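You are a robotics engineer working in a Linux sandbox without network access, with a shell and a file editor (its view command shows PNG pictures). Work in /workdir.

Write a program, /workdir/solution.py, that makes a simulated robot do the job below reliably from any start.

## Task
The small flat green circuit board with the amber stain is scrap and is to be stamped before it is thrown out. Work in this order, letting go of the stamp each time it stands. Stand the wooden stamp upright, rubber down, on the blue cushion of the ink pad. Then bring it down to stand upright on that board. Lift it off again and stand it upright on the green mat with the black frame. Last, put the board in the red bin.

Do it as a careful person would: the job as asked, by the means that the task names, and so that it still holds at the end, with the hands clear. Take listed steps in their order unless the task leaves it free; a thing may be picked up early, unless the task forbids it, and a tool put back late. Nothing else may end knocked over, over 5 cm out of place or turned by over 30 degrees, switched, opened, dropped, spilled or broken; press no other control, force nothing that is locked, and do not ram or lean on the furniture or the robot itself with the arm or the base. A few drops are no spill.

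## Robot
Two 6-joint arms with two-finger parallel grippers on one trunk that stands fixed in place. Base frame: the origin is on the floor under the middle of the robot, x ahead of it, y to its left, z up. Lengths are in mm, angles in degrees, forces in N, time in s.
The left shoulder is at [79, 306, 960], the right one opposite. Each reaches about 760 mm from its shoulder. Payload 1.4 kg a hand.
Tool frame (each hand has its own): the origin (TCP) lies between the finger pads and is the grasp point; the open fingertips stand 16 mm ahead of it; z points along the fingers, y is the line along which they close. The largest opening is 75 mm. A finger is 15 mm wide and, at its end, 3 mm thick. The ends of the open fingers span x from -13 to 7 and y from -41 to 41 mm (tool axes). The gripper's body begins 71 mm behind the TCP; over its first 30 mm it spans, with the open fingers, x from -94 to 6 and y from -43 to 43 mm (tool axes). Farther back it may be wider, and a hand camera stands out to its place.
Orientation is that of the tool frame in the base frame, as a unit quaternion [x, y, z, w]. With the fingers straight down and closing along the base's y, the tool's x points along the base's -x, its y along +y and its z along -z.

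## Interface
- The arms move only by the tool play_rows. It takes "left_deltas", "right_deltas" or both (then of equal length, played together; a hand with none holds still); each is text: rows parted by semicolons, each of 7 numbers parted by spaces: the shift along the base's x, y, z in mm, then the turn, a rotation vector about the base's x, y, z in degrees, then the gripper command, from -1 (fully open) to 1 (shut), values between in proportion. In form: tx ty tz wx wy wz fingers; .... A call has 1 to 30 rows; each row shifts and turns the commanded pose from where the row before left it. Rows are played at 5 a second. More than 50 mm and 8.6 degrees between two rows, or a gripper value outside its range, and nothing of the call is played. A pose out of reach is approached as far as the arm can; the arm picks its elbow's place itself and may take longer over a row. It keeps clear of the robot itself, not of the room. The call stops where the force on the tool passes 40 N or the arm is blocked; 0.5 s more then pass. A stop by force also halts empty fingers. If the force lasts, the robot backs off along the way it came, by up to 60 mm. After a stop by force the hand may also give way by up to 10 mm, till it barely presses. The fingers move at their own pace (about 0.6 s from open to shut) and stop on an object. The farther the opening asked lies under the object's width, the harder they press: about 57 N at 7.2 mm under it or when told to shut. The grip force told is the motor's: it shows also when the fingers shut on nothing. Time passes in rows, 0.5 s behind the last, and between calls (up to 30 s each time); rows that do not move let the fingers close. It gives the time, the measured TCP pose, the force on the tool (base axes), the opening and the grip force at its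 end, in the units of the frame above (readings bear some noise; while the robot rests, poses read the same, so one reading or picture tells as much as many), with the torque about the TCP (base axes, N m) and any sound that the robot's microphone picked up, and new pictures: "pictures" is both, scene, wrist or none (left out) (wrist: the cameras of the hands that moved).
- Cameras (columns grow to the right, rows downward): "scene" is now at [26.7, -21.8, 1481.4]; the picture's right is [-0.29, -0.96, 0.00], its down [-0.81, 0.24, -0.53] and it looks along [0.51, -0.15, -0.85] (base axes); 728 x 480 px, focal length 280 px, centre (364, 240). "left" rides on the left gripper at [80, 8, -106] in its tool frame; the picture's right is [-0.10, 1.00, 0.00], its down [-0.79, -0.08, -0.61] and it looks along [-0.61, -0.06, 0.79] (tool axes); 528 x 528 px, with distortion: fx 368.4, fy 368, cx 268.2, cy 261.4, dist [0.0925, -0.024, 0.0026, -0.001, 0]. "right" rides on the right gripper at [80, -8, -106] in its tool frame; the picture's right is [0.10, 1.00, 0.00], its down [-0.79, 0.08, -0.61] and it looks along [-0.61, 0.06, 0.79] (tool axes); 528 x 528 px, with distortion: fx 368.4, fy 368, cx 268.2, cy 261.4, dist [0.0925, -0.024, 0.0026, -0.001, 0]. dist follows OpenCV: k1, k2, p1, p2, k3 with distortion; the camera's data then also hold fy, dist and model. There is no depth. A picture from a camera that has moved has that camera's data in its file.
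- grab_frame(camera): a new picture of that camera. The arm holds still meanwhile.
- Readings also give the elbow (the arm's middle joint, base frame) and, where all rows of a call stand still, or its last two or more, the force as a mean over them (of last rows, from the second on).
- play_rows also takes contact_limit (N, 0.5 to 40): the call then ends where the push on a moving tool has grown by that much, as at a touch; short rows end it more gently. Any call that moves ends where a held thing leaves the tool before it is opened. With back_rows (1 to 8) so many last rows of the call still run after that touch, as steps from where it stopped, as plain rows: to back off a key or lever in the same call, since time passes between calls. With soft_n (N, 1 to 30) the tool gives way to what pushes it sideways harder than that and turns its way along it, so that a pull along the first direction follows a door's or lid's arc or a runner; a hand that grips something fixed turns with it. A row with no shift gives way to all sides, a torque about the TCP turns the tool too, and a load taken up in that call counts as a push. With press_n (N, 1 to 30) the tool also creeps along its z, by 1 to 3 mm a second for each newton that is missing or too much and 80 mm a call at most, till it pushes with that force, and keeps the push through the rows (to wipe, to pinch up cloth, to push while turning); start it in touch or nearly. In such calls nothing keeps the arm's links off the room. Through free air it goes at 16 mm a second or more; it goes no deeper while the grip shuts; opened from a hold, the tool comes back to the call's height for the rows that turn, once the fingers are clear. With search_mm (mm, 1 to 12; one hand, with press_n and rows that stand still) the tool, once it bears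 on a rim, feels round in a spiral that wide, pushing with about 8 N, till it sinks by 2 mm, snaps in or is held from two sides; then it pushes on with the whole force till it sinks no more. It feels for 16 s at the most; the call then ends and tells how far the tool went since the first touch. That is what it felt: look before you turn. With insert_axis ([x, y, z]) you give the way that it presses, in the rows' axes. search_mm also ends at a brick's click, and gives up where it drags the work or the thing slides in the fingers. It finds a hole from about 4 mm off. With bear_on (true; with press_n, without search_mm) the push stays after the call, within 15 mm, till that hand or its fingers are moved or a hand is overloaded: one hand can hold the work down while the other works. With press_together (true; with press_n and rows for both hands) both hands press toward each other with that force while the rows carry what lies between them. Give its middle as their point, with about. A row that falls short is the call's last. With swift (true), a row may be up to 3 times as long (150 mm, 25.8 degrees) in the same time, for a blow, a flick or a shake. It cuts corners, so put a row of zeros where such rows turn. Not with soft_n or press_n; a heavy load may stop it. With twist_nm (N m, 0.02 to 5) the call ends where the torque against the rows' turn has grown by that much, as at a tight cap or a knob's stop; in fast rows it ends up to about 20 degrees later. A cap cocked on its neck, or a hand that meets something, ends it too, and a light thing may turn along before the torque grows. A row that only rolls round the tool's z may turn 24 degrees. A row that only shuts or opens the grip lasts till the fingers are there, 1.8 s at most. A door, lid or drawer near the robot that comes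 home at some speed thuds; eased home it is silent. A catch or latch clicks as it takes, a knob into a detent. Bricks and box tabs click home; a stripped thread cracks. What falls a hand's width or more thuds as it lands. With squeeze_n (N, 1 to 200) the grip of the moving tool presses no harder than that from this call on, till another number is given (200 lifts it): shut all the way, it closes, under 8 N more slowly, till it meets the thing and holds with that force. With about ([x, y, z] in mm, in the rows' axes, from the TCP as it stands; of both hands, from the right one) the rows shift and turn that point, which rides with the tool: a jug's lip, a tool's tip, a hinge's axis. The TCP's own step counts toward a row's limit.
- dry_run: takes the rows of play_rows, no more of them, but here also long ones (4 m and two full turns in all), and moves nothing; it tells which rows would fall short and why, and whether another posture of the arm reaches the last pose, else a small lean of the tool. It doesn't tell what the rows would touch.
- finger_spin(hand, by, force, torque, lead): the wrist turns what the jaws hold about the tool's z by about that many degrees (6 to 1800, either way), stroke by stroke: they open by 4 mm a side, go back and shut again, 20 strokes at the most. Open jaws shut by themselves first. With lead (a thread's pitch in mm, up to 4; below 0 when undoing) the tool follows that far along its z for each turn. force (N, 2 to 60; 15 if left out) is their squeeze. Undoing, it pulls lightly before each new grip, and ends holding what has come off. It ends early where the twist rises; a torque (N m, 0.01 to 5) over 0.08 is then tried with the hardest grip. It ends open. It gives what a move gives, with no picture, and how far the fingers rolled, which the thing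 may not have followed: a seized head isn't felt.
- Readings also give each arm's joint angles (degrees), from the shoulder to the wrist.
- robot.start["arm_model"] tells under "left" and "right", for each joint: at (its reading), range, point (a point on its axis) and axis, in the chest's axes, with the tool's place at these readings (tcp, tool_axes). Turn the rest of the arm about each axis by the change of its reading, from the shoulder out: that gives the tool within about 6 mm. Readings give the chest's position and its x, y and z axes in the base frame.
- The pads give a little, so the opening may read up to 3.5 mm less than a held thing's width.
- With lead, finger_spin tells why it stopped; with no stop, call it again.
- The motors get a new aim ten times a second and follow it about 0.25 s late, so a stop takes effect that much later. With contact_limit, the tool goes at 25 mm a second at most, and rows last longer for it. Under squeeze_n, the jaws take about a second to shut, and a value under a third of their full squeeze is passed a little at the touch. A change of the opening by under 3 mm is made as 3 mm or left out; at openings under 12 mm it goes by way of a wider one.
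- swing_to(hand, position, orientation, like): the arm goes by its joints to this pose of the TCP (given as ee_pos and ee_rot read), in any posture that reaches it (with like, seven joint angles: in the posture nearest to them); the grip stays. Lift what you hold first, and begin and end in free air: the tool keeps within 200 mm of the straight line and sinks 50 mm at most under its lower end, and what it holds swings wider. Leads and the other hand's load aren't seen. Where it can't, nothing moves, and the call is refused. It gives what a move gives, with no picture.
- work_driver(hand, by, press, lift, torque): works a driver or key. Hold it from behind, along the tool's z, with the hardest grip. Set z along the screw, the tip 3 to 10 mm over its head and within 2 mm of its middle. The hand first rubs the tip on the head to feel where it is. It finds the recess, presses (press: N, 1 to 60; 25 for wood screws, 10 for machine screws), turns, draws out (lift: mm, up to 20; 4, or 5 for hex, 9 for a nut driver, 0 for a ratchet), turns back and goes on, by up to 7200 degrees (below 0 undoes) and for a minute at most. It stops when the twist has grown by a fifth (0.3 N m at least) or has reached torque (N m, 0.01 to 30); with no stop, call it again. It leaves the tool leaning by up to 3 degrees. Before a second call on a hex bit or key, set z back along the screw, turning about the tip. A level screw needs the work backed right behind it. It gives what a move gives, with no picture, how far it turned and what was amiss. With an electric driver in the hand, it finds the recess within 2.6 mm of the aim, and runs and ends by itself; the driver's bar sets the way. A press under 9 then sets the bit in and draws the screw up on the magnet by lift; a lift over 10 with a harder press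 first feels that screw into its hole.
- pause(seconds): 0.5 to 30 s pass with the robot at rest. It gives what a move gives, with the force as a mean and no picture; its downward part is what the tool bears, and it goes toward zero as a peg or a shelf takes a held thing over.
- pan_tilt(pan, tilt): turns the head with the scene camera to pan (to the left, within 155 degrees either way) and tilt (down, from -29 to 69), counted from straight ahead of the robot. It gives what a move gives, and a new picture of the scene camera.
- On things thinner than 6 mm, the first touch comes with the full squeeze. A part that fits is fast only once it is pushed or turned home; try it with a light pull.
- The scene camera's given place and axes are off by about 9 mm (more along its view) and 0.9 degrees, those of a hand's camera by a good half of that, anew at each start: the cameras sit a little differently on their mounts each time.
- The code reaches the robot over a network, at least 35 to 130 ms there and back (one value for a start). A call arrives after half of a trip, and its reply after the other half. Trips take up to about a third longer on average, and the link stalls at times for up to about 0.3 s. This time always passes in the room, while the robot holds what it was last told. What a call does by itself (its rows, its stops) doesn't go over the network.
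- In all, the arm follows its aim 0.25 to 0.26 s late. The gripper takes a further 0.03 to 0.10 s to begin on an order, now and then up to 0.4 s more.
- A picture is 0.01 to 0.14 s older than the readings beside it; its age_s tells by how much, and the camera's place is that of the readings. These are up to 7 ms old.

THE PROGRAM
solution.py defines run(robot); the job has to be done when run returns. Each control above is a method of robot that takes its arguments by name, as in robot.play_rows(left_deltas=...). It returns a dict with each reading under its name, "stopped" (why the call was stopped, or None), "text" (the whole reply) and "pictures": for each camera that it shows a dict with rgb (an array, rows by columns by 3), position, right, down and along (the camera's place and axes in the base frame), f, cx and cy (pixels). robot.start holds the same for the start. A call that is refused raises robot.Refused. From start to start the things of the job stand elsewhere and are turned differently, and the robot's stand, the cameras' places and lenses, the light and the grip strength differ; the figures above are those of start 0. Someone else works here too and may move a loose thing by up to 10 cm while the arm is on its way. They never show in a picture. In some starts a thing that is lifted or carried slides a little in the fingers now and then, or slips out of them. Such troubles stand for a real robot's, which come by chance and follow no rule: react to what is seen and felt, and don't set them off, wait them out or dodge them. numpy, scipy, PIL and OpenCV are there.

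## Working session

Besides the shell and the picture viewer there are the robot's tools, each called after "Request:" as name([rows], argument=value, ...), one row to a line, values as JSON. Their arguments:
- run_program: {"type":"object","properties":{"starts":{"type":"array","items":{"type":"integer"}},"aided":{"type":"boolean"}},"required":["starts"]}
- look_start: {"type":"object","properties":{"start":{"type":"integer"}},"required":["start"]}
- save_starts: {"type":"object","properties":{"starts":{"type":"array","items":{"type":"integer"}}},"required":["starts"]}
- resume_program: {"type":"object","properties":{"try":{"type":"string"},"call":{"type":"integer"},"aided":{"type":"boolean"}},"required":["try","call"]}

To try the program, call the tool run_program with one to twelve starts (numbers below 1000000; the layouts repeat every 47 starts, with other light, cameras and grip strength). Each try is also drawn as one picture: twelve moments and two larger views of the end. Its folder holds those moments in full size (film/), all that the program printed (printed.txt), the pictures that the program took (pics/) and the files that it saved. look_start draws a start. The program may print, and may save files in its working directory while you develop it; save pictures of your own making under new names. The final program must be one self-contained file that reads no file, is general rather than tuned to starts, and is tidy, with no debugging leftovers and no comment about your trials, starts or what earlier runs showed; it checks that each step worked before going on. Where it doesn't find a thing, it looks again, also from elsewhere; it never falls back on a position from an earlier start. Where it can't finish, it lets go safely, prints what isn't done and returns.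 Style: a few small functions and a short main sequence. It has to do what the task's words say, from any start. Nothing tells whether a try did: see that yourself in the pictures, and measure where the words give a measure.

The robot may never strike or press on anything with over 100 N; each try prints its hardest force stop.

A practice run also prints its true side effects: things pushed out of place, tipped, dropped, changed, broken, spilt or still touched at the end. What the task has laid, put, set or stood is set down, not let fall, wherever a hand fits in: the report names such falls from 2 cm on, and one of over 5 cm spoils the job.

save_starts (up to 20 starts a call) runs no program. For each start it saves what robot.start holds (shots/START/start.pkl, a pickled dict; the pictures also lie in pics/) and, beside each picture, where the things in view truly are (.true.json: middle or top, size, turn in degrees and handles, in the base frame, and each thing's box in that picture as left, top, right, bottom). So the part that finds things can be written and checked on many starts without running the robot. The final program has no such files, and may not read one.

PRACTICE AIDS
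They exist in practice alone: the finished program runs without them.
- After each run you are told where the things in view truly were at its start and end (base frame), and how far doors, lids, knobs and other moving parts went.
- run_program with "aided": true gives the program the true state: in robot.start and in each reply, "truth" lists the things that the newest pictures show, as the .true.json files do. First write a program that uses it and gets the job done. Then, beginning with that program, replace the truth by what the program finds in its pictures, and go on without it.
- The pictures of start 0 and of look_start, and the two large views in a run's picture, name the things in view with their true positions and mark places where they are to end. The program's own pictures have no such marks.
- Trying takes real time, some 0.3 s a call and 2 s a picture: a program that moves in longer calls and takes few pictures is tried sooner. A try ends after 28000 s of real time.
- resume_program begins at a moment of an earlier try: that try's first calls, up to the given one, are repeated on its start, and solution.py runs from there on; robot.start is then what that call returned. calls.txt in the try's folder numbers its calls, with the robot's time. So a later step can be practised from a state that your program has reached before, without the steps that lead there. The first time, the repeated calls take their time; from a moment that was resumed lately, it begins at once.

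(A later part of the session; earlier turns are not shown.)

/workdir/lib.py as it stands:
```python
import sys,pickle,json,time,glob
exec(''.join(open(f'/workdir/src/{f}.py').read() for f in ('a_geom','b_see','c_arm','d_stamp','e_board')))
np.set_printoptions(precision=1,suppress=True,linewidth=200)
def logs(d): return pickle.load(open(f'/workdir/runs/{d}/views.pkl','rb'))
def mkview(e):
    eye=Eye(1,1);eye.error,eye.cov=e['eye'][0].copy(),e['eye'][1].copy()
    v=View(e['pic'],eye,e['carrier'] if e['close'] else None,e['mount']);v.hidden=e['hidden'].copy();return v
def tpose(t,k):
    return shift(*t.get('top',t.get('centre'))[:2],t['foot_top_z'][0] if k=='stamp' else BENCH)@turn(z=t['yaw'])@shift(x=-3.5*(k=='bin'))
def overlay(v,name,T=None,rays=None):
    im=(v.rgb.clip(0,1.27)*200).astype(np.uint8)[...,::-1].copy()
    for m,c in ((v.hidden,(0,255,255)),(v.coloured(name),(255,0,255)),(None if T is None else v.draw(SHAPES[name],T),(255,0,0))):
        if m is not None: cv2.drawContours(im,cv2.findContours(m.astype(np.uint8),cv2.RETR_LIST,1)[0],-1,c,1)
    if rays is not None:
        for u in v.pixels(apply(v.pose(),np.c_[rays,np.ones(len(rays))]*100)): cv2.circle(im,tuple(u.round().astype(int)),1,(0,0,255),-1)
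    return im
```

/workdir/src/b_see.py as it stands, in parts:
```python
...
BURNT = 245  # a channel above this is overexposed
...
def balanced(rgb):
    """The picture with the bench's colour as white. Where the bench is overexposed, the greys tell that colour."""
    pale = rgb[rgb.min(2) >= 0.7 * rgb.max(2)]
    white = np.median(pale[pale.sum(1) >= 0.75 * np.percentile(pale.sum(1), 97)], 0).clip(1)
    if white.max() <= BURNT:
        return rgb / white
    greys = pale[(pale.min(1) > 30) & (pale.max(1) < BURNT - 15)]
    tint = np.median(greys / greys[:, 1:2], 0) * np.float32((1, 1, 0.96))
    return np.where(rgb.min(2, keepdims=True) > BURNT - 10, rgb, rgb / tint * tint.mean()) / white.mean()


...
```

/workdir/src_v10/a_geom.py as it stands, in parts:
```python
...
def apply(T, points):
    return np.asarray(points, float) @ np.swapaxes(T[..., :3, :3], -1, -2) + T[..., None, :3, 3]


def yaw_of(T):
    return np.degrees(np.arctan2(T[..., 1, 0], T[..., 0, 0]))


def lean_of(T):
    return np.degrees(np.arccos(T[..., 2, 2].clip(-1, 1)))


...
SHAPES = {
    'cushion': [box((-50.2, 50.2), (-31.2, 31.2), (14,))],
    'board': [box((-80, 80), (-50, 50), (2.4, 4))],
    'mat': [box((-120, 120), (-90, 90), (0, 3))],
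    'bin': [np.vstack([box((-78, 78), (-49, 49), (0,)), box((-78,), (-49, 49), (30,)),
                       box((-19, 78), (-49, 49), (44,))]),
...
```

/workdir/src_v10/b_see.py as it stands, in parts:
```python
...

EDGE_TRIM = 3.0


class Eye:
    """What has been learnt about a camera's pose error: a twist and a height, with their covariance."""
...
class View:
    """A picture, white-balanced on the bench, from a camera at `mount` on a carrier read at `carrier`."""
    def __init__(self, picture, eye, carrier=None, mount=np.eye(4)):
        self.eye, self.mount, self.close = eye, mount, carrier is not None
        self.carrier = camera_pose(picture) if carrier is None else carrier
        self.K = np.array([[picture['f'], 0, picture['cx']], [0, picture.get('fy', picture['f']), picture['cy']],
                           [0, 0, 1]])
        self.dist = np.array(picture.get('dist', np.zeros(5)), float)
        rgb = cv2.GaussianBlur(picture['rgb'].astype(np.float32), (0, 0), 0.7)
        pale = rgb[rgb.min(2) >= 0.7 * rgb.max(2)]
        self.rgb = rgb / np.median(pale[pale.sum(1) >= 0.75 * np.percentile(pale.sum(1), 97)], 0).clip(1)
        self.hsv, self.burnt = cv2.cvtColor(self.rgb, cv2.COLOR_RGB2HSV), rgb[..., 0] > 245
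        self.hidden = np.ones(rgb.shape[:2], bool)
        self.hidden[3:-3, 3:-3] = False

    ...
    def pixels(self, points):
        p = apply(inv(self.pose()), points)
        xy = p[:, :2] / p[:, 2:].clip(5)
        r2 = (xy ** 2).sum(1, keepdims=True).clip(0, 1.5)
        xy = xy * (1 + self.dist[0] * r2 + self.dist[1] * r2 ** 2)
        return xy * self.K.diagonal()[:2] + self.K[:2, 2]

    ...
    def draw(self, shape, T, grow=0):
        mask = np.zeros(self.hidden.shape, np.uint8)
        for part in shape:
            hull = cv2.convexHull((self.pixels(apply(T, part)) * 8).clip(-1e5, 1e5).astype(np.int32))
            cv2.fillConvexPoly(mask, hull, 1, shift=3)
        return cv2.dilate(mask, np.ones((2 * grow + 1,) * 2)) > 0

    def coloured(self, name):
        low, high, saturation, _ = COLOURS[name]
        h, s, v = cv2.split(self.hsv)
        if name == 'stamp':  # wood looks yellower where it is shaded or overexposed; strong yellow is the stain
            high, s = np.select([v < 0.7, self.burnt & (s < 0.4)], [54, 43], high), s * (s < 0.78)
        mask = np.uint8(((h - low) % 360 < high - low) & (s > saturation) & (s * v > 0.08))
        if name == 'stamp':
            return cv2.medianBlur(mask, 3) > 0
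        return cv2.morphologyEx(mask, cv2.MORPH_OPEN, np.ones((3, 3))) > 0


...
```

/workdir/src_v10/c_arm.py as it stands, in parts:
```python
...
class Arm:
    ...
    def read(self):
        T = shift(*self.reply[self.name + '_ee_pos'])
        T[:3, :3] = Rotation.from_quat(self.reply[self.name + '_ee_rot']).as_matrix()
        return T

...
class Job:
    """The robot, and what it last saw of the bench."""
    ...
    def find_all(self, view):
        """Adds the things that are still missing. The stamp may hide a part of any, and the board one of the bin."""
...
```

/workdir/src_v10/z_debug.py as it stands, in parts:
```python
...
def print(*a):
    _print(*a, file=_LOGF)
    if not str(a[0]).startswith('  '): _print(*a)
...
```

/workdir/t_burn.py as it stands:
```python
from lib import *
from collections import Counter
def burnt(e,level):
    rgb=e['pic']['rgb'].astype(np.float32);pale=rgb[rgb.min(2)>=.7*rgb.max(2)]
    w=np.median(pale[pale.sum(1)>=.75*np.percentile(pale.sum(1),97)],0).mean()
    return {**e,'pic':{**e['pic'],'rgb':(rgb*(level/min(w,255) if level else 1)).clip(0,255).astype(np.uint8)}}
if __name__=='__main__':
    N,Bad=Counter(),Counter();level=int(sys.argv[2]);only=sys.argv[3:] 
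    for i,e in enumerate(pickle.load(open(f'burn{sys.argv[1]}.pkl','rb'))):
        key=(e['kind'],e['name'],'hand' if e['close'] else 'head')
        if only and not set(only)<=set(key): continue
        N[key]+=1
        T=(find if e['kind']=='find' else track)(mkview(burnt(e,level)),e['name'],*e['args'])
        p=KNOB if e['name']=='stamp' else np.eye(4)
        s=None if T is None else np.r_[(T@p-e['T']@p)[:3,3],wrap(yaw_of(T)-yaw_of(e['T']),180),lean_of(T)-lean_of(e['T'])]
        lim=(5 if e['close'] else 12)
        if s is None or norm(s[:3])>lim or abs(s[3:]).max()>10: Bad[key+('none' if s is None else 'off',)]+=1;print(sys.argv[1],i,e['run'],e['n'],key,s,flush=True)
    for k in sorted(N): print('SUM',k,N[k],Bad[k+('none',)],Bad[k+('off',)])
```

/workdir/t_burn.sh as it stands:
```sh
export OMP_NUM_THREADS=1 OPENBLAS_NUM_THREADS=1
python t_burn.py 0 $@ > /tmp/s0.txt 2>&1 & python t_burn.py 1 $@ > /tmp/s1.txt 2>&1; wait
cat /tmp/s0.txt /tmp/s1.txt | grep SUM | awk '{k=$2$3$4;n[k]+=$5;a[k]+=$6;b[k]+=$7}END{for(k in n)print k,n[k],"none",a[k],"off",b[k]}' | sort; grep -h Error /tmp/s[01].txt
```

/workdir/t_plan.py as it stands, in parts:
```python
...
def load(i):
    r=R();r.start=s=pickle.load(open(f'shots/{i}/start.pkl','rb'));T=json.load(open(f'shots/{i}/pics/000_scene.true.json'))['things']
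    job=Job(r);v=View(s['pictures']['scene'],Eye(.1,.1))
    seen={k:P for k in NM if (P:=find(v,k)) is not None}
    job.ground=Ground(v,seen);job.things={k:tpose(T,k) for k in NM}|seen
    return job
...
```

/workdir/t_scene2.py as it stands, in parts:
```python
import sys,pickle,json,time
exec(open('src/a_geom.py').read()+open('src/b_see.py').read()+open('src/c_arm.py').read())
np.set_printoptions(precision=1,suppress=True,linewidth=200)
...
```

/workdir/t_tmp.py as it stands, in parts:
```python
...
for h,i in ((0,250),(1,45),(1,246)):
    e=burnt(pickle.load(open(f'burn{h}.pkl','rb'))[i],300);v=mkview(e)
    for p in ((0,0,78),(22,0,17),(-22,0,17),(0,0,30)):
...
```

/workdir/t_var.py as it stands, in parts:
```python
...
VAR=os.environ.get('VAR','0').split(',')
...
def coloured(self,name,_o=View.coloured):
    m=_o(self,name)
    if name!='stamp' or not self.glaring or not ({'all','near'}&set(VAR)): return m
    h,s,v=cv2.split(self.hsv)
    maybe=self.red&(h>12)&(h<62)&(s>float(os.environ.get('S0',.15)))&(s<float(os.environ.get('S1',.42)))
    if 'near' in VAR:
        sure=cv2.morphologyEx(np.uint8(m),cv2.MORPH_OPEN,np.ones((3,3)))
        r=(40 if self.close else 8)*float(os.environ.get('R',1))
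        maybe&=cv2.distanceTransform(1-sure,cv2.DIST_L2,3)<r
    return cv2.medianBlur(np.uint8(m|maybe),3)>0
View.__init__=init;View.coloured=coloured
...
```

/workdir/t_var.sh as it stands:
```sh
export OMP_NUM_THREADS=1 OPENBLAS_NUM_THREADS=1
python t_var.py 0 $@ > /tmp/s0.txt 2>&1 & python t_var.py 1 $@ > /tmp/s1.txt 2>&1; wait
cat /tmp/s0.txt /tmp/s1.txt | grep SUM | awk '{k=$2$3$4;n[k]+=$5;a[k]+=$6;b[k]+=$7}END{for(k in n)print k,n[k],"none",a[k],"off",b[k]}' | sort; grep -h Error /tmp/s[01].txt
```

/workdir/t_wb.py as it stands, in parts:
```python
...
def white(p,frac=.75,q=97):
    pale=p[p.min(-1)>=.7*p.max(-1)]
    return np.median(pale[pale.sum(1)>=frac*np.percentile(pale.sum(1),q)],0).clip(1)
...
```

View /tmp/m.png

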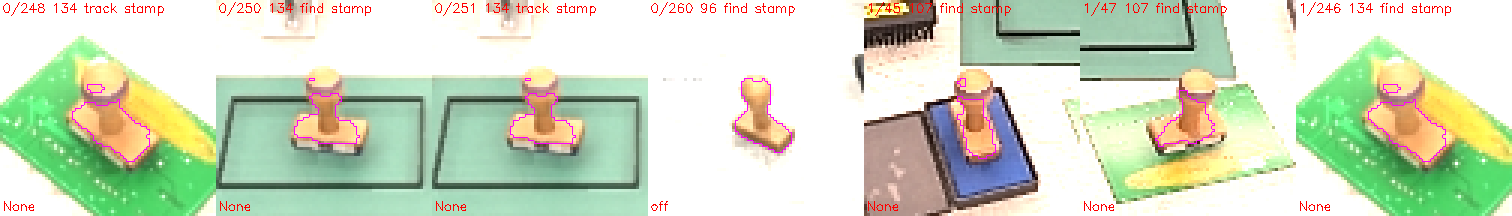

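```bash
cd /workdir && export OMP_NUM_THREADS=1 OPENBLAS_NUM_THREADS=1 && sed -i 's/(h<62)/(h<100)/' t_var.py; for V in new,near; do echo $V; VAR=$V S0=0.14 sh t_var.sh 300 head stamp; cat /tmp/s0.txt /tmp/s1.txt | grep -v SUM | tee /tmp/res_$V.txt | cut -c1-130; done; cat > t_real.py <<'E'
from t_var import *
def pic(p):
    j=json.load(open(p+'.json'));j['rgb']=cv2.imread(p+'.png')[...,::-1].copy();return j
for run in sys.argv[1:]:
  for p in sorted(glob.glob(f'runs/{run}/pics/*_scene.png'))[1:]:
    v=View(pic(p[:-4]),Eye(.1,.1));job=Job.__new__(Job);job.things={};job.find_all(v)
    print(run[4:],p[-13:-10],v.glaring,{k[:3]:(*T[:2,3].round().astype(int).tolist(),int(yaw_of(T)),*[int(lean_of(T))]*(k=='stamp')) for k,T in sorted(job.things.items())},flush=True)
E
VAR=new,near S0=0.14 python t_real.py 053_start2047 > /tmp/r_new.txt & VAR=old python t_real.py 053_start2047 > /tmp/r_old.txt; wait; cat /tmp/r_new.txt; echo; cut -d' ' -f2,4- /tmp/r_old.txt | sed -E "s/'(bin|boa|cus)': \([^)]*\),?//g"
```

```text
new,near
('find','stamp','head') 136 none 0 off 2
('track','stamp','head') 32 none 0 off 0
0 62 036_start109 88 ('find', 'stamp', 'head') [-3.9  1.3  3.6 86.1 -1.8]
1 209 040_start129 90 ('find', 'stamp', 'head') [-1.2  0.1  0.9 26.9  1. ]
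start2047 007 True {'bin': (467, -397, 160), 'boa': (467, -195, -4), 'cus': (452, 123, 91), 'mat': (680, -106, 90), 'sta': (425, 343, 164, 0)}
start2047 022 True {'bin': (466, -397, 160), 'boa': (467, -195, -4), 'cus': (452, 123, 91), 'mat': (680, -106, 90), 'sta': (424, 343, 164, 0)}
start2047 023 True {'bin': (466, -397, 160), 'boa': (467, -195, -4), 'cus': (452, 123, 91), 'mat': (680, -106, 90), 'sta': (424, 343, 165, 0)}
start2047 063 True {'bin': (466, -397, 160), 'boa': (467, -195, -4), 'cus': (453, 123, 91), 'mat': (680, -106, 90), 'sta': (465, 125, 91, 0)}
start2047 064 True {'bin': (468, -396, 163), 'boa': (468, -188, -4), 'cus': (454, 128, 91), 'mat': (683, -95, 89), 'sta': (455, 126, 92, 0)}
start2047 065 True {'bin': (467, -397, 160), 'boa': (467, -190, -3), 'cus': (453, 123, 91), 'mat': (681, -106, 90), 'sta': (454, 121, 90, 0)}
start2047 066 True {'bin': (468, -396, 162), 'boa': (468, -188, -4), 'cus': (454, 128, 91), 'mat': (683, -95, 89), 'sta': (455, 126, 92, 0)}
start2047 116 True {'bin': (467, -397, 160), 'boa': (467, -195, -3), 'cus': (452, 123, 91), 'mat': (680, -98, 90), 'sta': (463, -190, 61, 0)}
start2047 117 True {'bin': (468, -396, 163), 'boa': (468, -188, -3), 'cus': (454, 128, 91), 'mat': (683, -95, 90), 'sta': (473, -193, -4, 0)}
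start2047 118 True {'bin': (467, -396, 160), 'boa': (467, -195, -4), 'cus': (452, 123, 91), 'mat': (681, -106, 90)}
start2047 119 True {'bin': (468, -396, 162), 'boa': (468, -188, -4), 'cus': (454, 128, 91), 'mat': (683, -95, 90), 'sta': (470, -190, -4, 0)}
start2047 160 True {'bin': (466, -396, 160), 'boa': (467, -192, -3), 'cus': (452, 123, 91), 'mat': (681, -106, 90), 'sta': (676, -107, -1, 0)}
start2047 161 True {'bin': (468, -396, 163), 'boa': (468, -188, -4), 'cus': (454, 129, 91), 'mat': (683, -95, 90), 'sta': (673, -103, -1, 0)}
start2047 162 True {'bin': (465, -400, 160), 'boa': (466, -198, -4), 'cus': (452, 118, 91), 'mat': (680, -110, 90), 'sta': (668, -111, -2, 0)}
start2047 163 True {'bin': (467, -397, 160), 'boa': (467, -194, -3), 'cus': (452, 123, 91), 'mat': (681, -106, 90), 'sta': (677, -107, -1, 0)}
start2047 164 True {'bin': (467, -397, 160), 'boa': (467, -194, -3), 'cus': (452, 123, 91), 'mat': (681, -106, 90), 'sta': (677, -107, -1, 0)}
start2047 216 True {'bin': (467, -397, 160), 'cus': (452, 123, 91), 'mat': (681, -106, 90), 'sta': (677, -107, -2, 0)}
start2047 222 True {'bin': (466, -398, 162), 'boa': (453, -224, -3), 'cus': (453, 123, 91), 'mat': (681, -106, 90), 'sta': (677, -107, -2, 0)}
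start2047 244 True {'bin': (473, -410, 162), 'boa': (503, -433, 163), 'cus': (452, 123, 91), 'mat': (681, -106, 90), 'sta': (677, -107, -1, 0)}
start2047 245 True {'bin': (473, -410, -16), 'boa': (503, -433, 163), 'cus': (452, 123, 91), 'mat': (681, -106, 90), 'sta': (677, -107, -2, 0)}
start2047 246 True {'bin': (474, -408, -17), 'boa': (506, -437, -10), 'cus': (454, 128, 91), 'mat': (683, -95, 90), 'sta': (674, -104, -1, 0)}
start2047 247 True {'boa': (503, -434, 162), 'cus': (452, 117, 91), 'mat': (680, -111, 89), 'sta': (668, -111, -2, 0)}
start2047 248 True {'bin': (470, -409, 162), 'boa': (503, -433, 163), 'cus': (448, 123, 91), 'mat': (676, -96, 90), 'sta': (672, -106, -1, 0)}
start2047 249 True {'bin': (478, -410, 162), 'boa': (505, -433, 163), 'cus': (458, 124, 91), 'mat': (686, -106, 90), 'sta': (682, -108, -2, 0)}
start2047 264 True {'bin': (473, -410, -17), 'boa': (503, -432, 163), 'cus': (452, 123, 91), 'mat': (681, -106, 90), 'sta': (676, -107, -2, 0)}
start2047 265 True {'bin': (474, -408, -17), 'boa': (507, -437, -10), 'cus': (454, 128, 91), 'mat': (683, -95, 90), 'sta': (673, -103, -1, 0)}
start2047 266 True {'boa': (503, -434, 162), 'cus': (452, 118, 91), 'mat': (680, -111, 89), 'sta': (669, -111, 0, 0)}
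start2047 267 True {'bin': (470, -410, 162), 'boa': (502, -432, 163), 'cus': (448, 123, 91), 'mat': (676, -106, 90), 'sta': (671, -106, -1, 0)}
start2047 268 True {'bin': (477, -411, -17), 'boa': (506, -433, 163), 'cus': (458, 124, 91), 'mat': (686, -106, 89), 'sta': (682, -108, -2, 0)}
start2047 285 True {'bin': (473, -409, 161), 'boa': (503, -433, 163), 'cus': (452, 123, 91), 'mat': (681, -106, 90), 'sta': (676, -107, -2, 0)}
start2047 286 True {'bin': (474, -407, -17), 'boa': (507, -437, -10), 'cus': (454, 129, 91), 'mat': (683, -95, 90), 'sta': (673, -103, -1, 0)}
start2047 287 True {'boa': (503, -433, 162), 'cus': (452, 118, 91), 'mat': (680, -111, 89), 'sta': (668, -111, -2, 0)}

007 {   'mat': (680, -106, 90), 'sta': (425, 342, 163, 0)}
022 {   'mat': (680, -106, 90), 'sta': (425, 343, 163, 0)}
023 {   'mat': (680, -106, 90), 'sta': (425, 343, 164, 0)}
063 {   'mat': (680, -106, 90)}
064 {   'mat': (683, -95, 89), 'sta': (466, 128, 92, 0)}
065 {   'mat': (681, -106, 90)}
066 {   'mat': (683, -95, 89), 'sta': (467, 128, 91, 0)}
116 {   'mat': (680, -98, 90)}
117 {   'mat': (683, -95, 90), 'sta': (473, -192, -4, 0)}
118 {   'mat': (681, -106, 90)}
119 {   'mat': (683, -95, 89), 'sta': (473, -192, -5, 0)}
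160 {   'mat': (681, -106, 89)}
161 {   'mat': (683, -95, 90)}
162 {   'mat': (680, -110, 90), 'sta': (669, -111, -1, 0)}
163 {   'mat': (681, -106, 90)}
164 {   'mat': (681, -106, 90)}
216 {  'mat': (681, -106, 90)}
222 {   'mat': (681, -106, 90)}
244 {   'mat': (681, -106, 90)}
245 {  'mat': (681, -106, 90)}
246 {   'mat': (683, -95, 90)}
247 {  'mat': (680, -111, 89)}
248 {   'mat': (676, -96, 90)}
249 {   'mat': (686, -106, 90)}
264 {   'mat': (681, -106, 90)}
265 {   'mat': (683, -95, 90)}
266 {  'mat': (680, -111, 90)}
267 {  'mat': (676, -106, 90)}
268 {   'mat': (686, -106, 89)}
285 {   'mat': (681, -106, 90)}
286 {   'mat': (683, -95, 90)}
287 {   'mat': (680, -111, 89), 'sta': (676, -111, 0, 0)}
```

```bash
cd /workdir && export OMP_NUM_THREADS=1 OPENBLAS_NUM_THREADS=1 && python - <<'E'
s=open('t_var.py').read()
s=s.replace("{'all','near'}","{'all','near','comp'}")
s=s.replace("    return cv2.medianBlur(np.uint8(m|maybe),3)>0","""    if 'comp' in VAR:
        maybe=self.red&(h>12)&(h<100)&(s>float(os.environ.get('S0',.14)))&~m
        sure=cv2.morphologyEx(np.uint8(m),cv2.MORPH_OPEN,np.ones((3,3)))
        r=(55 if self.close else 11)*float(os.environ.get('R',1))
        labels=cv2.connectedComponents(np.uint8(maybe))[1]
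        maybe&=~np.isin(labels,labels[(cv2.distanceTransform(1-sure,cv2.DIST_L2,3)>r)|(s>float(os.environ.get('S1',.55)))])
    return cv2.medianBlur(np.uint8(m|maybe),3)>0""")
open('t_var.py','w').write(s)
E
for V in new,comp; do echo $V; VAR=$V sh t_var.sh 300 head stamp; cat /tmp/s0.txt /tmp/s1.txt | grep -v SUM | tee /tmp/res_$V.txt | cut -c1-130; done; VAR=new,comp python t_real.py 053_start2047 > /tmp/r_new.txt & python - <<'E'
import glob,cv2,numpy as np,collections
C=collections.defaultdict(list)
for d in sorted(glob.glob('/workdir/runs/0[45]*')):
    ps=sorted(glob.glob(d+'/pics/*.png'))
    for p in ps[3::4]:
        rgb=cv2.GaussianBlur(cv2.imread(p)[::2,::2].astype(np.float32),(0,0),.4);pale=rgb[rgb.min(2)>=.7*rgb.max(2)]
        w=np.median(pale[pale.sum(1)>=.75*np.percentile(pale.sum(1),97)],0)
        C[d[14:],p.split('_')[-1][:-4]].append((w.max(),w.min()))
n=collections.Counter();g=collections.Counter()
for (d,c),v in C.items():
    v=np.array(v);n[c]+=1
    if v[:,0].max()>245: g[c]+=1;print(d,c,len(v),(v[:,0]>245).sum(),v[:,0].max().round(),v[:,1].max().round())
print(n,g)
E
wait; cut -d' ' -f2,4- /tmp/r_new.txt | sed -E "s/'(bin|boa|cus)': \([^)]*\),?//g"
```

```text
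new,comp
('find','stamp','head') 136 none 3 off 0
('track','stamp','head') 32 none 2 off 0
0 140 036_start120 94 ('track', 'stamp', 'head') None
0 248 040_start134 88 ('track', 'stamp', 'head') None
1 82 036_start112 55 ('find', 'stamp', 'head') None
1 84 036_start112 88 ('find', 'stamp', 'head') None
1 246 040_start134 88 ('find', 'stamp', 'head') None
040_start130 scene 5 5 254.0 254.0
040_start133 scene 6 6 250.0 212.0
049_start2000 left 2 1 246.0 233.0
049_start2001 scene 5 4 253.0 235.0
049_start2001 right 4 1 250.0 246.0
049_start2003 scene 4 4 250.0 222.0
049_start2003 left 4 2 253.0 215.0
049_start2003 right 5 2 254.0 227.0
049_start2006 left 5 2 254.0 249.0
050_start2009 right 9 1 252.0 249.0
050_start2011 right 8 1 248.0 214.0
050_start2012 scene 6 6 251.0 227.0
050_start2014 left 5 2 254.0 233.0
050_start2017 left 2 1 252.0 249.0
050_start2017 right 6 1 250.0 246.0
051_start2019 left 6 1 248.0 231.0
051_start2022 left 4 2 248.0 211.0
051_start2024 left 2 2 252.0 235.0
051_start2025 right 7 1 249.0 236.0
051_start2027 left 4 1 246.0 231.0
052_start2029 scene 3 3 249.0 223.0
052_start2029 right 8 2 254.0 241.0
053_start2039 left 4 2 247.0 229.0
053_start2042 right 8 1 254.0 237.0
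053_start2043 scene 4 4 252.0 228.0
053_start2043 left 4 1 246.0 209.0
053_start2043 right 5 1 245.0 203.0
053_start2044 scene 3 3 245.0 238.0
053_start2044 left 4 4 254.0 254.0
053_start2045 right 6 1 253.0 244.0
053_start2047 scene 8 8 254.0 254.0
053_start2047 left 4 2 253.0 253.0
053_start2047 right 7 1 246.0 235.0
Counter({'scene': 56, 'right': 56, 'left': 54}) Counter({'left': 13, 'right': 11, 'scene': 9})
007 {   'mat': (680, -106, 90), 'sta': (425, 343, 164, 0)}
022 {   'mat': (680, -106, 90), 'sta': (424, 343, 164, 0)}
023 {   'mat': (680, -106, 90), 'sta': (424, 343, 165, 0)}
063 {   'mat': (680, -106, 90), 'sta': (465, 125, 91, 0)}
064 {   'mat': (683, -95, 89), 'sta': (455, 126, 92, 0)}
065 {   'mat': (681, -106, 90), 'sta': (465, 124, 88, 0)}
066 {   'mat': (683, -95, 89), 'sta': (455, 126, 92, 0)}
116 {   'mat': (680, -98, 90), 'sta': (467, -192, -3, 0)}
117 {   'mat': (683, -95, 90), 'sta': (469, -190, -4, 0)}
118 {   'mat': (681, -106, 90)}
119 {   'mat': (683, -95, 90), 'sta': (472, -192, -4, 0)}
160 {   'mat': (681, -106, 90), 'sta': (676, -107, -1, 0)}
161 {   'mat': (683, -95, 90), 'sta': (673, -103, -1, 0)}
162 {   'mat': (680, -110, 90), 'sta': (668, -111, -2, 0)}
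163 {   'mat': (681, -106, 90), 'sta': (677, -107, -1, 0)}
164 {   'mat': (681, -106, 90), 'sta': (677, -107, -1, 0)}
216 {  'mat': (681, -106, 90), 'sta': (677, -107, -2, 0)}
222 {   'mat': (681, -106, 90), 'sta': (677, -107, -2, 0)}
244 {   'mat': (681, -106, 90), 'sta': (677, -107, -1, 0)}
245 {   'mat': (681, -106, 90), 'sta': (677, -107, -1, 0)}
246 {   'mat': (683, -95, 90), 'sta': (673, -103, -1, 0)}
247 {  'mat': (680, -111, 89), 'sta': (668, -111, -2, 0)}
248 {   'mat': (677, -96, 90), 'sta': (672, -106, -1, 0)}
249 {   'mat': (686, -106, 90), 'sta': (682, -108, -2, 0)}
264 {   'mat': (681, -106, 90), 'sta': (676, -107, -2, 0)}
265 {   'mat': (683, -95, 90), 'sta': (672, -103, -1, 0)}
266 {  'mat': (680, -111, 89), 'sta': (669, -111, 0, 0)}
267 {   'mat': (676, -106, 90), 'sta': (671, -106, -1, 0)}
268 {   'mat': (686, -106, 89), 'sta': (682, -108, -2, 0)}
285 {   'mat': (681, -106, 90), 'sta': (676, -107, -1, 0)}
286 {   'mat': (683, -95, 90), 'sta': (673, -103, -2, 0)}
287 {  'mat': (680, -111, 89), 'sta': (668, -111, -2, 0)}
```

```bash
cd /workdir && export OMP_NUM_THREADS=1 OPENBLAS_NUM_THREADS=1 && python - <<'E'
s=open('src/b_see.py').read()
def sub(a,b):
    global s
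    assert s.count(a)==1,a
    s=s.replace(a,b)
sub("""        if name == 'stamp':
            return cv2.medianBlur(mask, 3) > 0
        return cv2.morphologyEx(mask, cv2.MORPH_OPEN, np.ones((3, 3))) > 0
""","""        opened = cv2.morphologyEx(mask, cv2.MORPH_OPEN, np.ones((3, 3)))
        return (cv2.medianBlur(mask | self.burnt_wood(opened), 3) if name == 'stamp' else opened) > 0

    def burnt_wood(self, wood):
        \"\"\"Badly overexposed wood is as yellow as the stain, but its patches are pale and lie wholly near the rest.\"\"\"
        h, s, _ = cv2.split(self.hsv)
        yellow = self.burnt & (h > 12) & (h < 100) & (s > 0.14) & (wood == 0)
        labels, gap = cv2.connectedComponents(np.uint8(yellow))[1], cv2.distanceTransform(1 - wood, cv2.DIST_L2, 3)
        return yellow & ~np.isin(labels, labels[(gap > (55 if self.close else 11)) | (s > 0.55)])
""")
sub("if white.max() <= BURNT:","if np.median(white) <= BURNT:")
open('src/b_see.py','w').write(s)
E
awk 'length>120' src/[a-f]*.py
cat > t_all.sh <<'E'
for a in "$@"; do echo "=== $a"; sh t_burn.sh $a; cat /tmp/s0.txt /tmp/s1.txt | grep -v SUM | cut -c1-130; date; done
E
nohup sh t_all.sh "300 head" "0 stamp" "300 hand" "265 stamp" > /tmp/all_new.txt 2>&1 &
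sleep 570; cat /tmp/all_new.txt
```

```text
=== 300 head
('find','bin','head') 35 none 0 off 4
('find','board','head') 28 none 0 off 0
('find','cushion','head') 37 none 0 off 0
('find','mat','head') 30 none 0 off 1
('find','stamp','head') 136 none 3 off 1
('track','board','head') 7 none 0 off 0
('track','stamp','head') 32 none 1 off 0
0 172 038_start121 53 ('find', 'bin', 'head') [  1.  -13.    0.2   0.8  -0. ]
0 175 038_start121 127 ('find', 'bin', 'head') [  1.  -12.9   0.2   0.8  -0. ]
0 216 040_start130 135 ('find', 'mat', 'head') [ 41.5 -29.5  -0.2 -89.9   0.1]
0 248 040_start134 88 ('track', 'stamp', 'head') None
0 260 040_start96 5 ('find', 'stamp', 'head') [ -1.8  -0.2   0.6 -12.7  -0.3]
1 16 035_start102 96 ('find', 'stamp', 'head') None
1 41 035_start106 131 ('find', 'bin', 'head') [14.2 -8.7  0.2  0.3  0. ]
1 84 036_start112 88 ('find', 'stamp', 'head') None
1 173 038_start121 86 ('find', 'bin', 'head') [  1.  -13.    0.2   1.   -0. ]
1 246 040_start134 88 ('find', 'stamp', 'head') None
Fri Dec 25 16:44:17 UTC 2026
=== 0 stamp
('find','stamp','head') 136 none 0 off 1
('track','stamp','hand') 110 none 0 off 0
('track','stamp','head') 32 none 0 off 1
0 39 035_start106 92 ('find', 'stamp', 'head') [-8.7 -0.9  7.  61.5  5.9]
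1 39 035_start106 92 ('track', 'stamp', 'head') [-2.5 -4.6  0.4 50.6  0.1]
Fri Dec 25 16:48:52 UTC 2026
=== 300 hand
```

```bash
cd /workdir && export OMP_NUM_THREADS=1 OPENBLAS_NUM_THREADS=1 && cat > t_one.py <<'E'
from t_burn import *
tiles=[]
for a in sys.argv[1:]:
    h,i,level=map(int,a.split('/'));e=burnt(pickle.load(open(f'burn{h}.pkl','rb'))[i],level);v=mkview(e);k=e['name']
    u,w=v.pixels(apply(e['T'],[(0,0,35*(k=='stamp'))]))[0].astype(int);r=(36 if k=='stamp' else 72)*(4 if e['close'] else 1)
    c=lambda im,ip:cv2.resize(np.pad(im,((400,400),(400,400))+((0,0),)*(im.ndim-2))[w+400-r:w+400+r,u+400-r:u+400+r],(360,360),interpolation=ip)
    im=c(e['pic']['rgb'],cv2.INTER_NEAREST);o=im.copy()
    cv2.drawContours(o,cv2.findContours(c(v.coloured(k).astype(np.uint8),cv2.INTER_NEAREST),cv2.RETR_LIST,1)[0],-1,(255,0,255),1)
    cv2.drawContours(o,cv2.findContours(c(v.draw(SHAPES[k],e['T']).astype(np.uint8),cv2.INTER_NEAREST),cv2.RETR_LIST,1)[0],-1,(0,0,255),1)
    cv2.putText(im,a,(2,14),0,.5,(255,0,0),1);tiles.append(np.vstack([im,o]))
    rgb=e['pic']['rgb'].astype(np.float32);pale=rgb[rgb.min(2)>=.7*rgb.max(2)];print(a,np.median(pale[pale.sum(1)>=.75*np.percentile(pale.sum(1),97)],0))
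cv2.imwrite('/tmp/m.png',np.hstack(tiles)[...,::-1])
E
python t_one.py 0/39/0 0/216/300 0/172/300 1/41/300
```

```text
0/39/0 [231. 223. 208.]
0/216/300 [255. 255. 255.]
0/172/300 [255. 255. 255.]
1/41/300 [255. 255. 255.]
```

View /tmp/m.png

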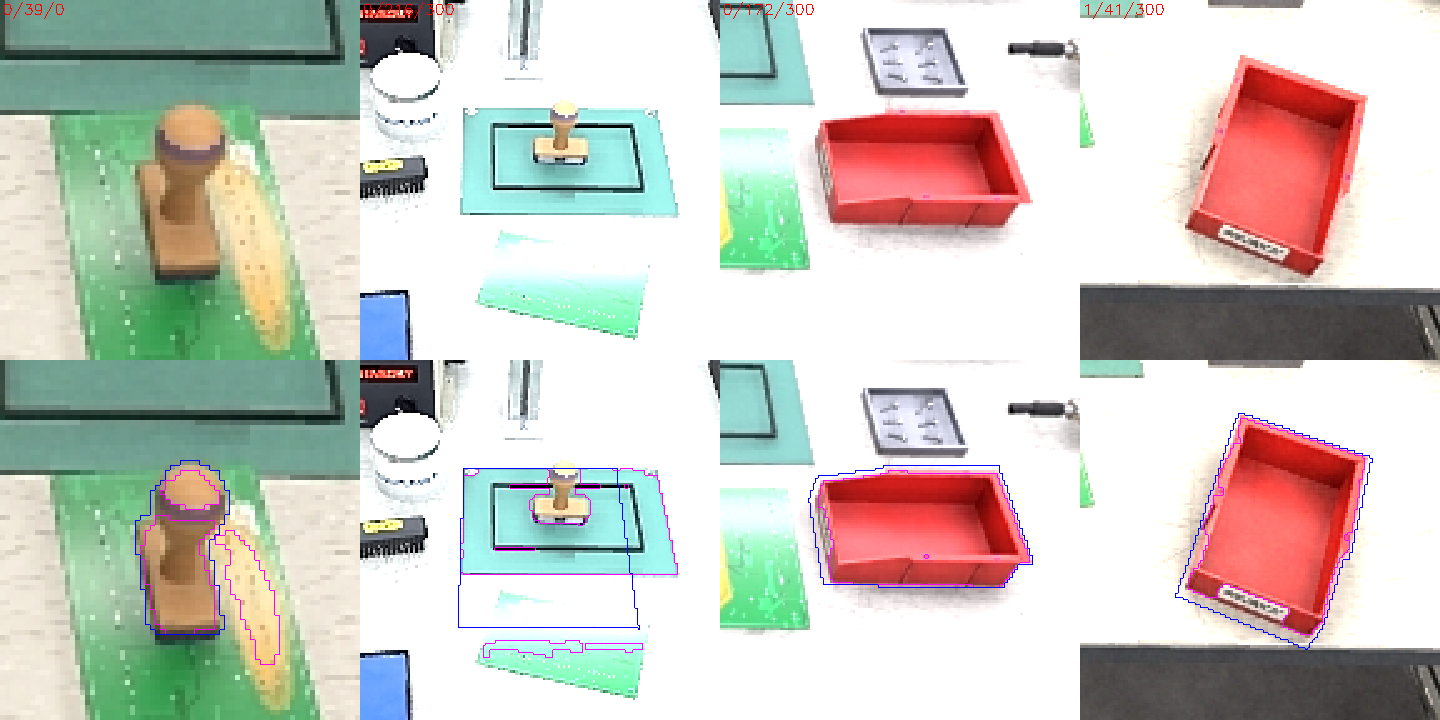

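```bash
cd /workdir && export OMP_NUM_THREADS=1 OPENBLAS_NUM_THREADS=1 && pkill -f t_all.sh; pkill -f t_burn; sleep 1; cp src_v10/b_see.py src/b_see.py && python - <<'E'
s=open('src/b_see.py').read()
def sub(a,b):
    global s
    assert s.count(a)==1,a
    s=s.replace(a,b)
sub("EDGE_TRIM = 3.0\n","EDGE_TRIM = 3.0\nBURNT = 245  # a channel above this is overexposed\n")
sub("""        pale = rgb[rgb.min(2) >= 0.7 * rgb.max(2)]
        self.rgb = rgb / np.median(pale[pale.sum(1) >= 0.75 * np.percentile(pale.sum(1), 97)], 0).clip(1)
        self.hsv, self.burnt = cv2.cvtColor(self.rgb, cv2.COLOR_RGB2HSV), rgb[..., 0] > 245
""","""        self.rgb, self.dazzled = balanced(rgb)
        self.hsv, self.burnt = cv2.cvtColor(self.rgb, cv2.COLOR_RGB2HSV), rgb[..., 0] > BURNT
""")
sub("""        if name == 'stamp':
            return cv2.medianBlur(mask, 3) > 0
        return cv2.morphologyEx(mask, cv2.MORPH_OPEN, np.ones((3, 3))) > 0
""","""        opened = cv2.morphologyEx(mask, cv2.MORPH_OPEN, np.ones((3, 3)))
        if name == 'stamp':
            return cv2.medianBlur(mask | self.burnt_wood(opened) if self.dazzled else mask, 3) > 0
        return opened > 0

    def burnt_wood(self, wood):
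        \"\"\"Badly overexposed wood is as yellow as the stain, but its patches are pale and lie wholly near the rest.\"\"\"
        h, s, _ = cv2.split(self.hsv)
        yellow = self.burnt & (h > 12) & (h < 100) & (s > 0.14) & (wood == 0)
        labels, gap = cv2.connectedComponents(np.uint8(yellow))[1], cv2.distanceTransform(1 - wood, cv2.DIST_L2, 3)
        return yellow & ~np.isin(labels, labels[(gap > (55 if self.close else 11)) | (s > 0.55)])


def balanced(rgb):
    \"\"\"The picture with the bench's colour as white, and whether the bench is so bright that the greys had to tell it.\"\"\"
    pale = rgb[rgb.min(2) >= 0.7 * rgb.max(2)]
    white = np.median(pale[pale.sum(1) >= 0.75 * np.percentile(pale.sum(1), 97)], 0).clip(1)
    greys = pale[(pale.min(1) > 30) & (pale.max(1) < BURNT - 15)]
    if np.median(white) <= BURNT or len(greys) < 1000:
        return rgb / white, False
    tint = np.median(greys / greys[:, 1:2], 0) * np.float32((1, 1, 0.96))
    return np.where(rgb.min(2, keepdims=True) > BURNT - 10, rgb, rgb / tint * tint.mean()) / white.mean(), True
""")
s=s.replace("and whether the bench is so bright that the greys had to tell it.","and whether it is so overexposed that the greys tell that.")
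open('src/b_see.py','w').write(s)
E
awk 'length>120' src/[a-f]*.py; cat t_wb.py | head -30
nohup sh t_all.sh "300 hand" "0" "270 stamp" > /tmp/all_new.txt 2>&1 &
sleep 560; cat /tmp/all_new.txt
```

```text
from t_burn import *
np.set_printoptions(precision=1)
def white(p,frac=.75,q=97):
    pale=p[p.min(-1)>=.7*p.max(-1)]
    return np.median(pale[pale.sum(1)>=frac*np.percentile(pale.sum(1),q)],0).clip(1)
def ch(w): return 100*np.log(w[[0,2]]/w[1])
S=pickle.load(open('burn0.pkl','rb'));R={}
seen=set()
for e in S:
    key=(e['run'],e['close'] and e['n'])
    if key in seen: continue
    seen.add(key)
    o=cv2.GaussianBlur(e['pic']['rgb'].astype(np.float32),(0,0),.7);w0=white(o)
    if w0.max()>243: continue
    for level in (0,245,270,300):
        rgb=cv2.GaussianBlur(burnt(e,level)['pic']['rgb'].astype(np.float32),(0,0),.7)
        ok=~binary_dilation(rgb.max(2)>245,iterations=2);p=rgb[ok]
        pale=p[(p.min(1)>=.6*p.max(1))&(p.max(1)>40)]
        E={'now':white(rgb),'unclipped':white(p),'half':white(p,.5),'grey':np.median(pale/pale[:,1:2],0)}
        for k,w in E.items(): R.setdefault((e['close'],level,k),[]).append(ch(w)-ch(w0))
        R.setdefault((e['close'],-1,'true'),[]).append(ch(w0))
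for k in sorted(R): a=np.array(R[k]);print(k,len(a),'mean',a.mean(0),'sd',a.std(0),'max',abs(a).max(0))
=== 300 hand
('find','bin','hand') 21 none 0 off 0
('find','board','hand') 66 none 1 off 0
('find','cushion','hand') 18 none 0 off 0
('track','bin','hand') 5 none 0 off 0
('track','board','hand') 10 none 0 off 0
('track','cushion','hand') 6 none 0 off 0
('track','stamp','hand') 110 none 0 off 1
0 135 036_start119 167 ('find', 'board', 'hand') None
1 130 036_start119 104 ('track', 'stamp', 'hand') [ 4.6  2.1 -1.5  1.5  1. ]
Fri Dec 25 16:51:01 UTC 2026
=== 0
('find','bin','hand') 21 none 0 off 0
('find','bin','head') 35 none 0 off 0
('find','board','hand') 66 none 0 off 0
('find','board','head') 28 none 0 off 0
('find','cushion','hand') 18 none 0 off 0
('find','cushion','head') 37 none 0 off 0
('find','mat','head') 30 none 0 off 1
('find','stamp','head') 136 none 0 off 0
('track','bin','hand') 5 none 0 off 0
('track','board','hand') 10 none 0 off 0
('track','board','head') 7 none 0 off 0
('track','cushion','hand') 6 none 0 off 0
('track','stamp','hand') 110 none 0 off 0
('track','stamp','head') 32 none 0 off 0
0 216 040_start130 135 ('find', 'mat', 'head') [ 41.3 -29.2  -0.2  90.    0.1]
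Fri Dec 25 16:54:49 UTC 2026
=== 270 stamp
('find','stamp','head') 136 none 0 off 0
('track','stamp','hand') 110 none 0 off 0
('track','stamp','head') 32 none 0 off 0
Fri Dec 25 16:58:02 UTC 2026
```

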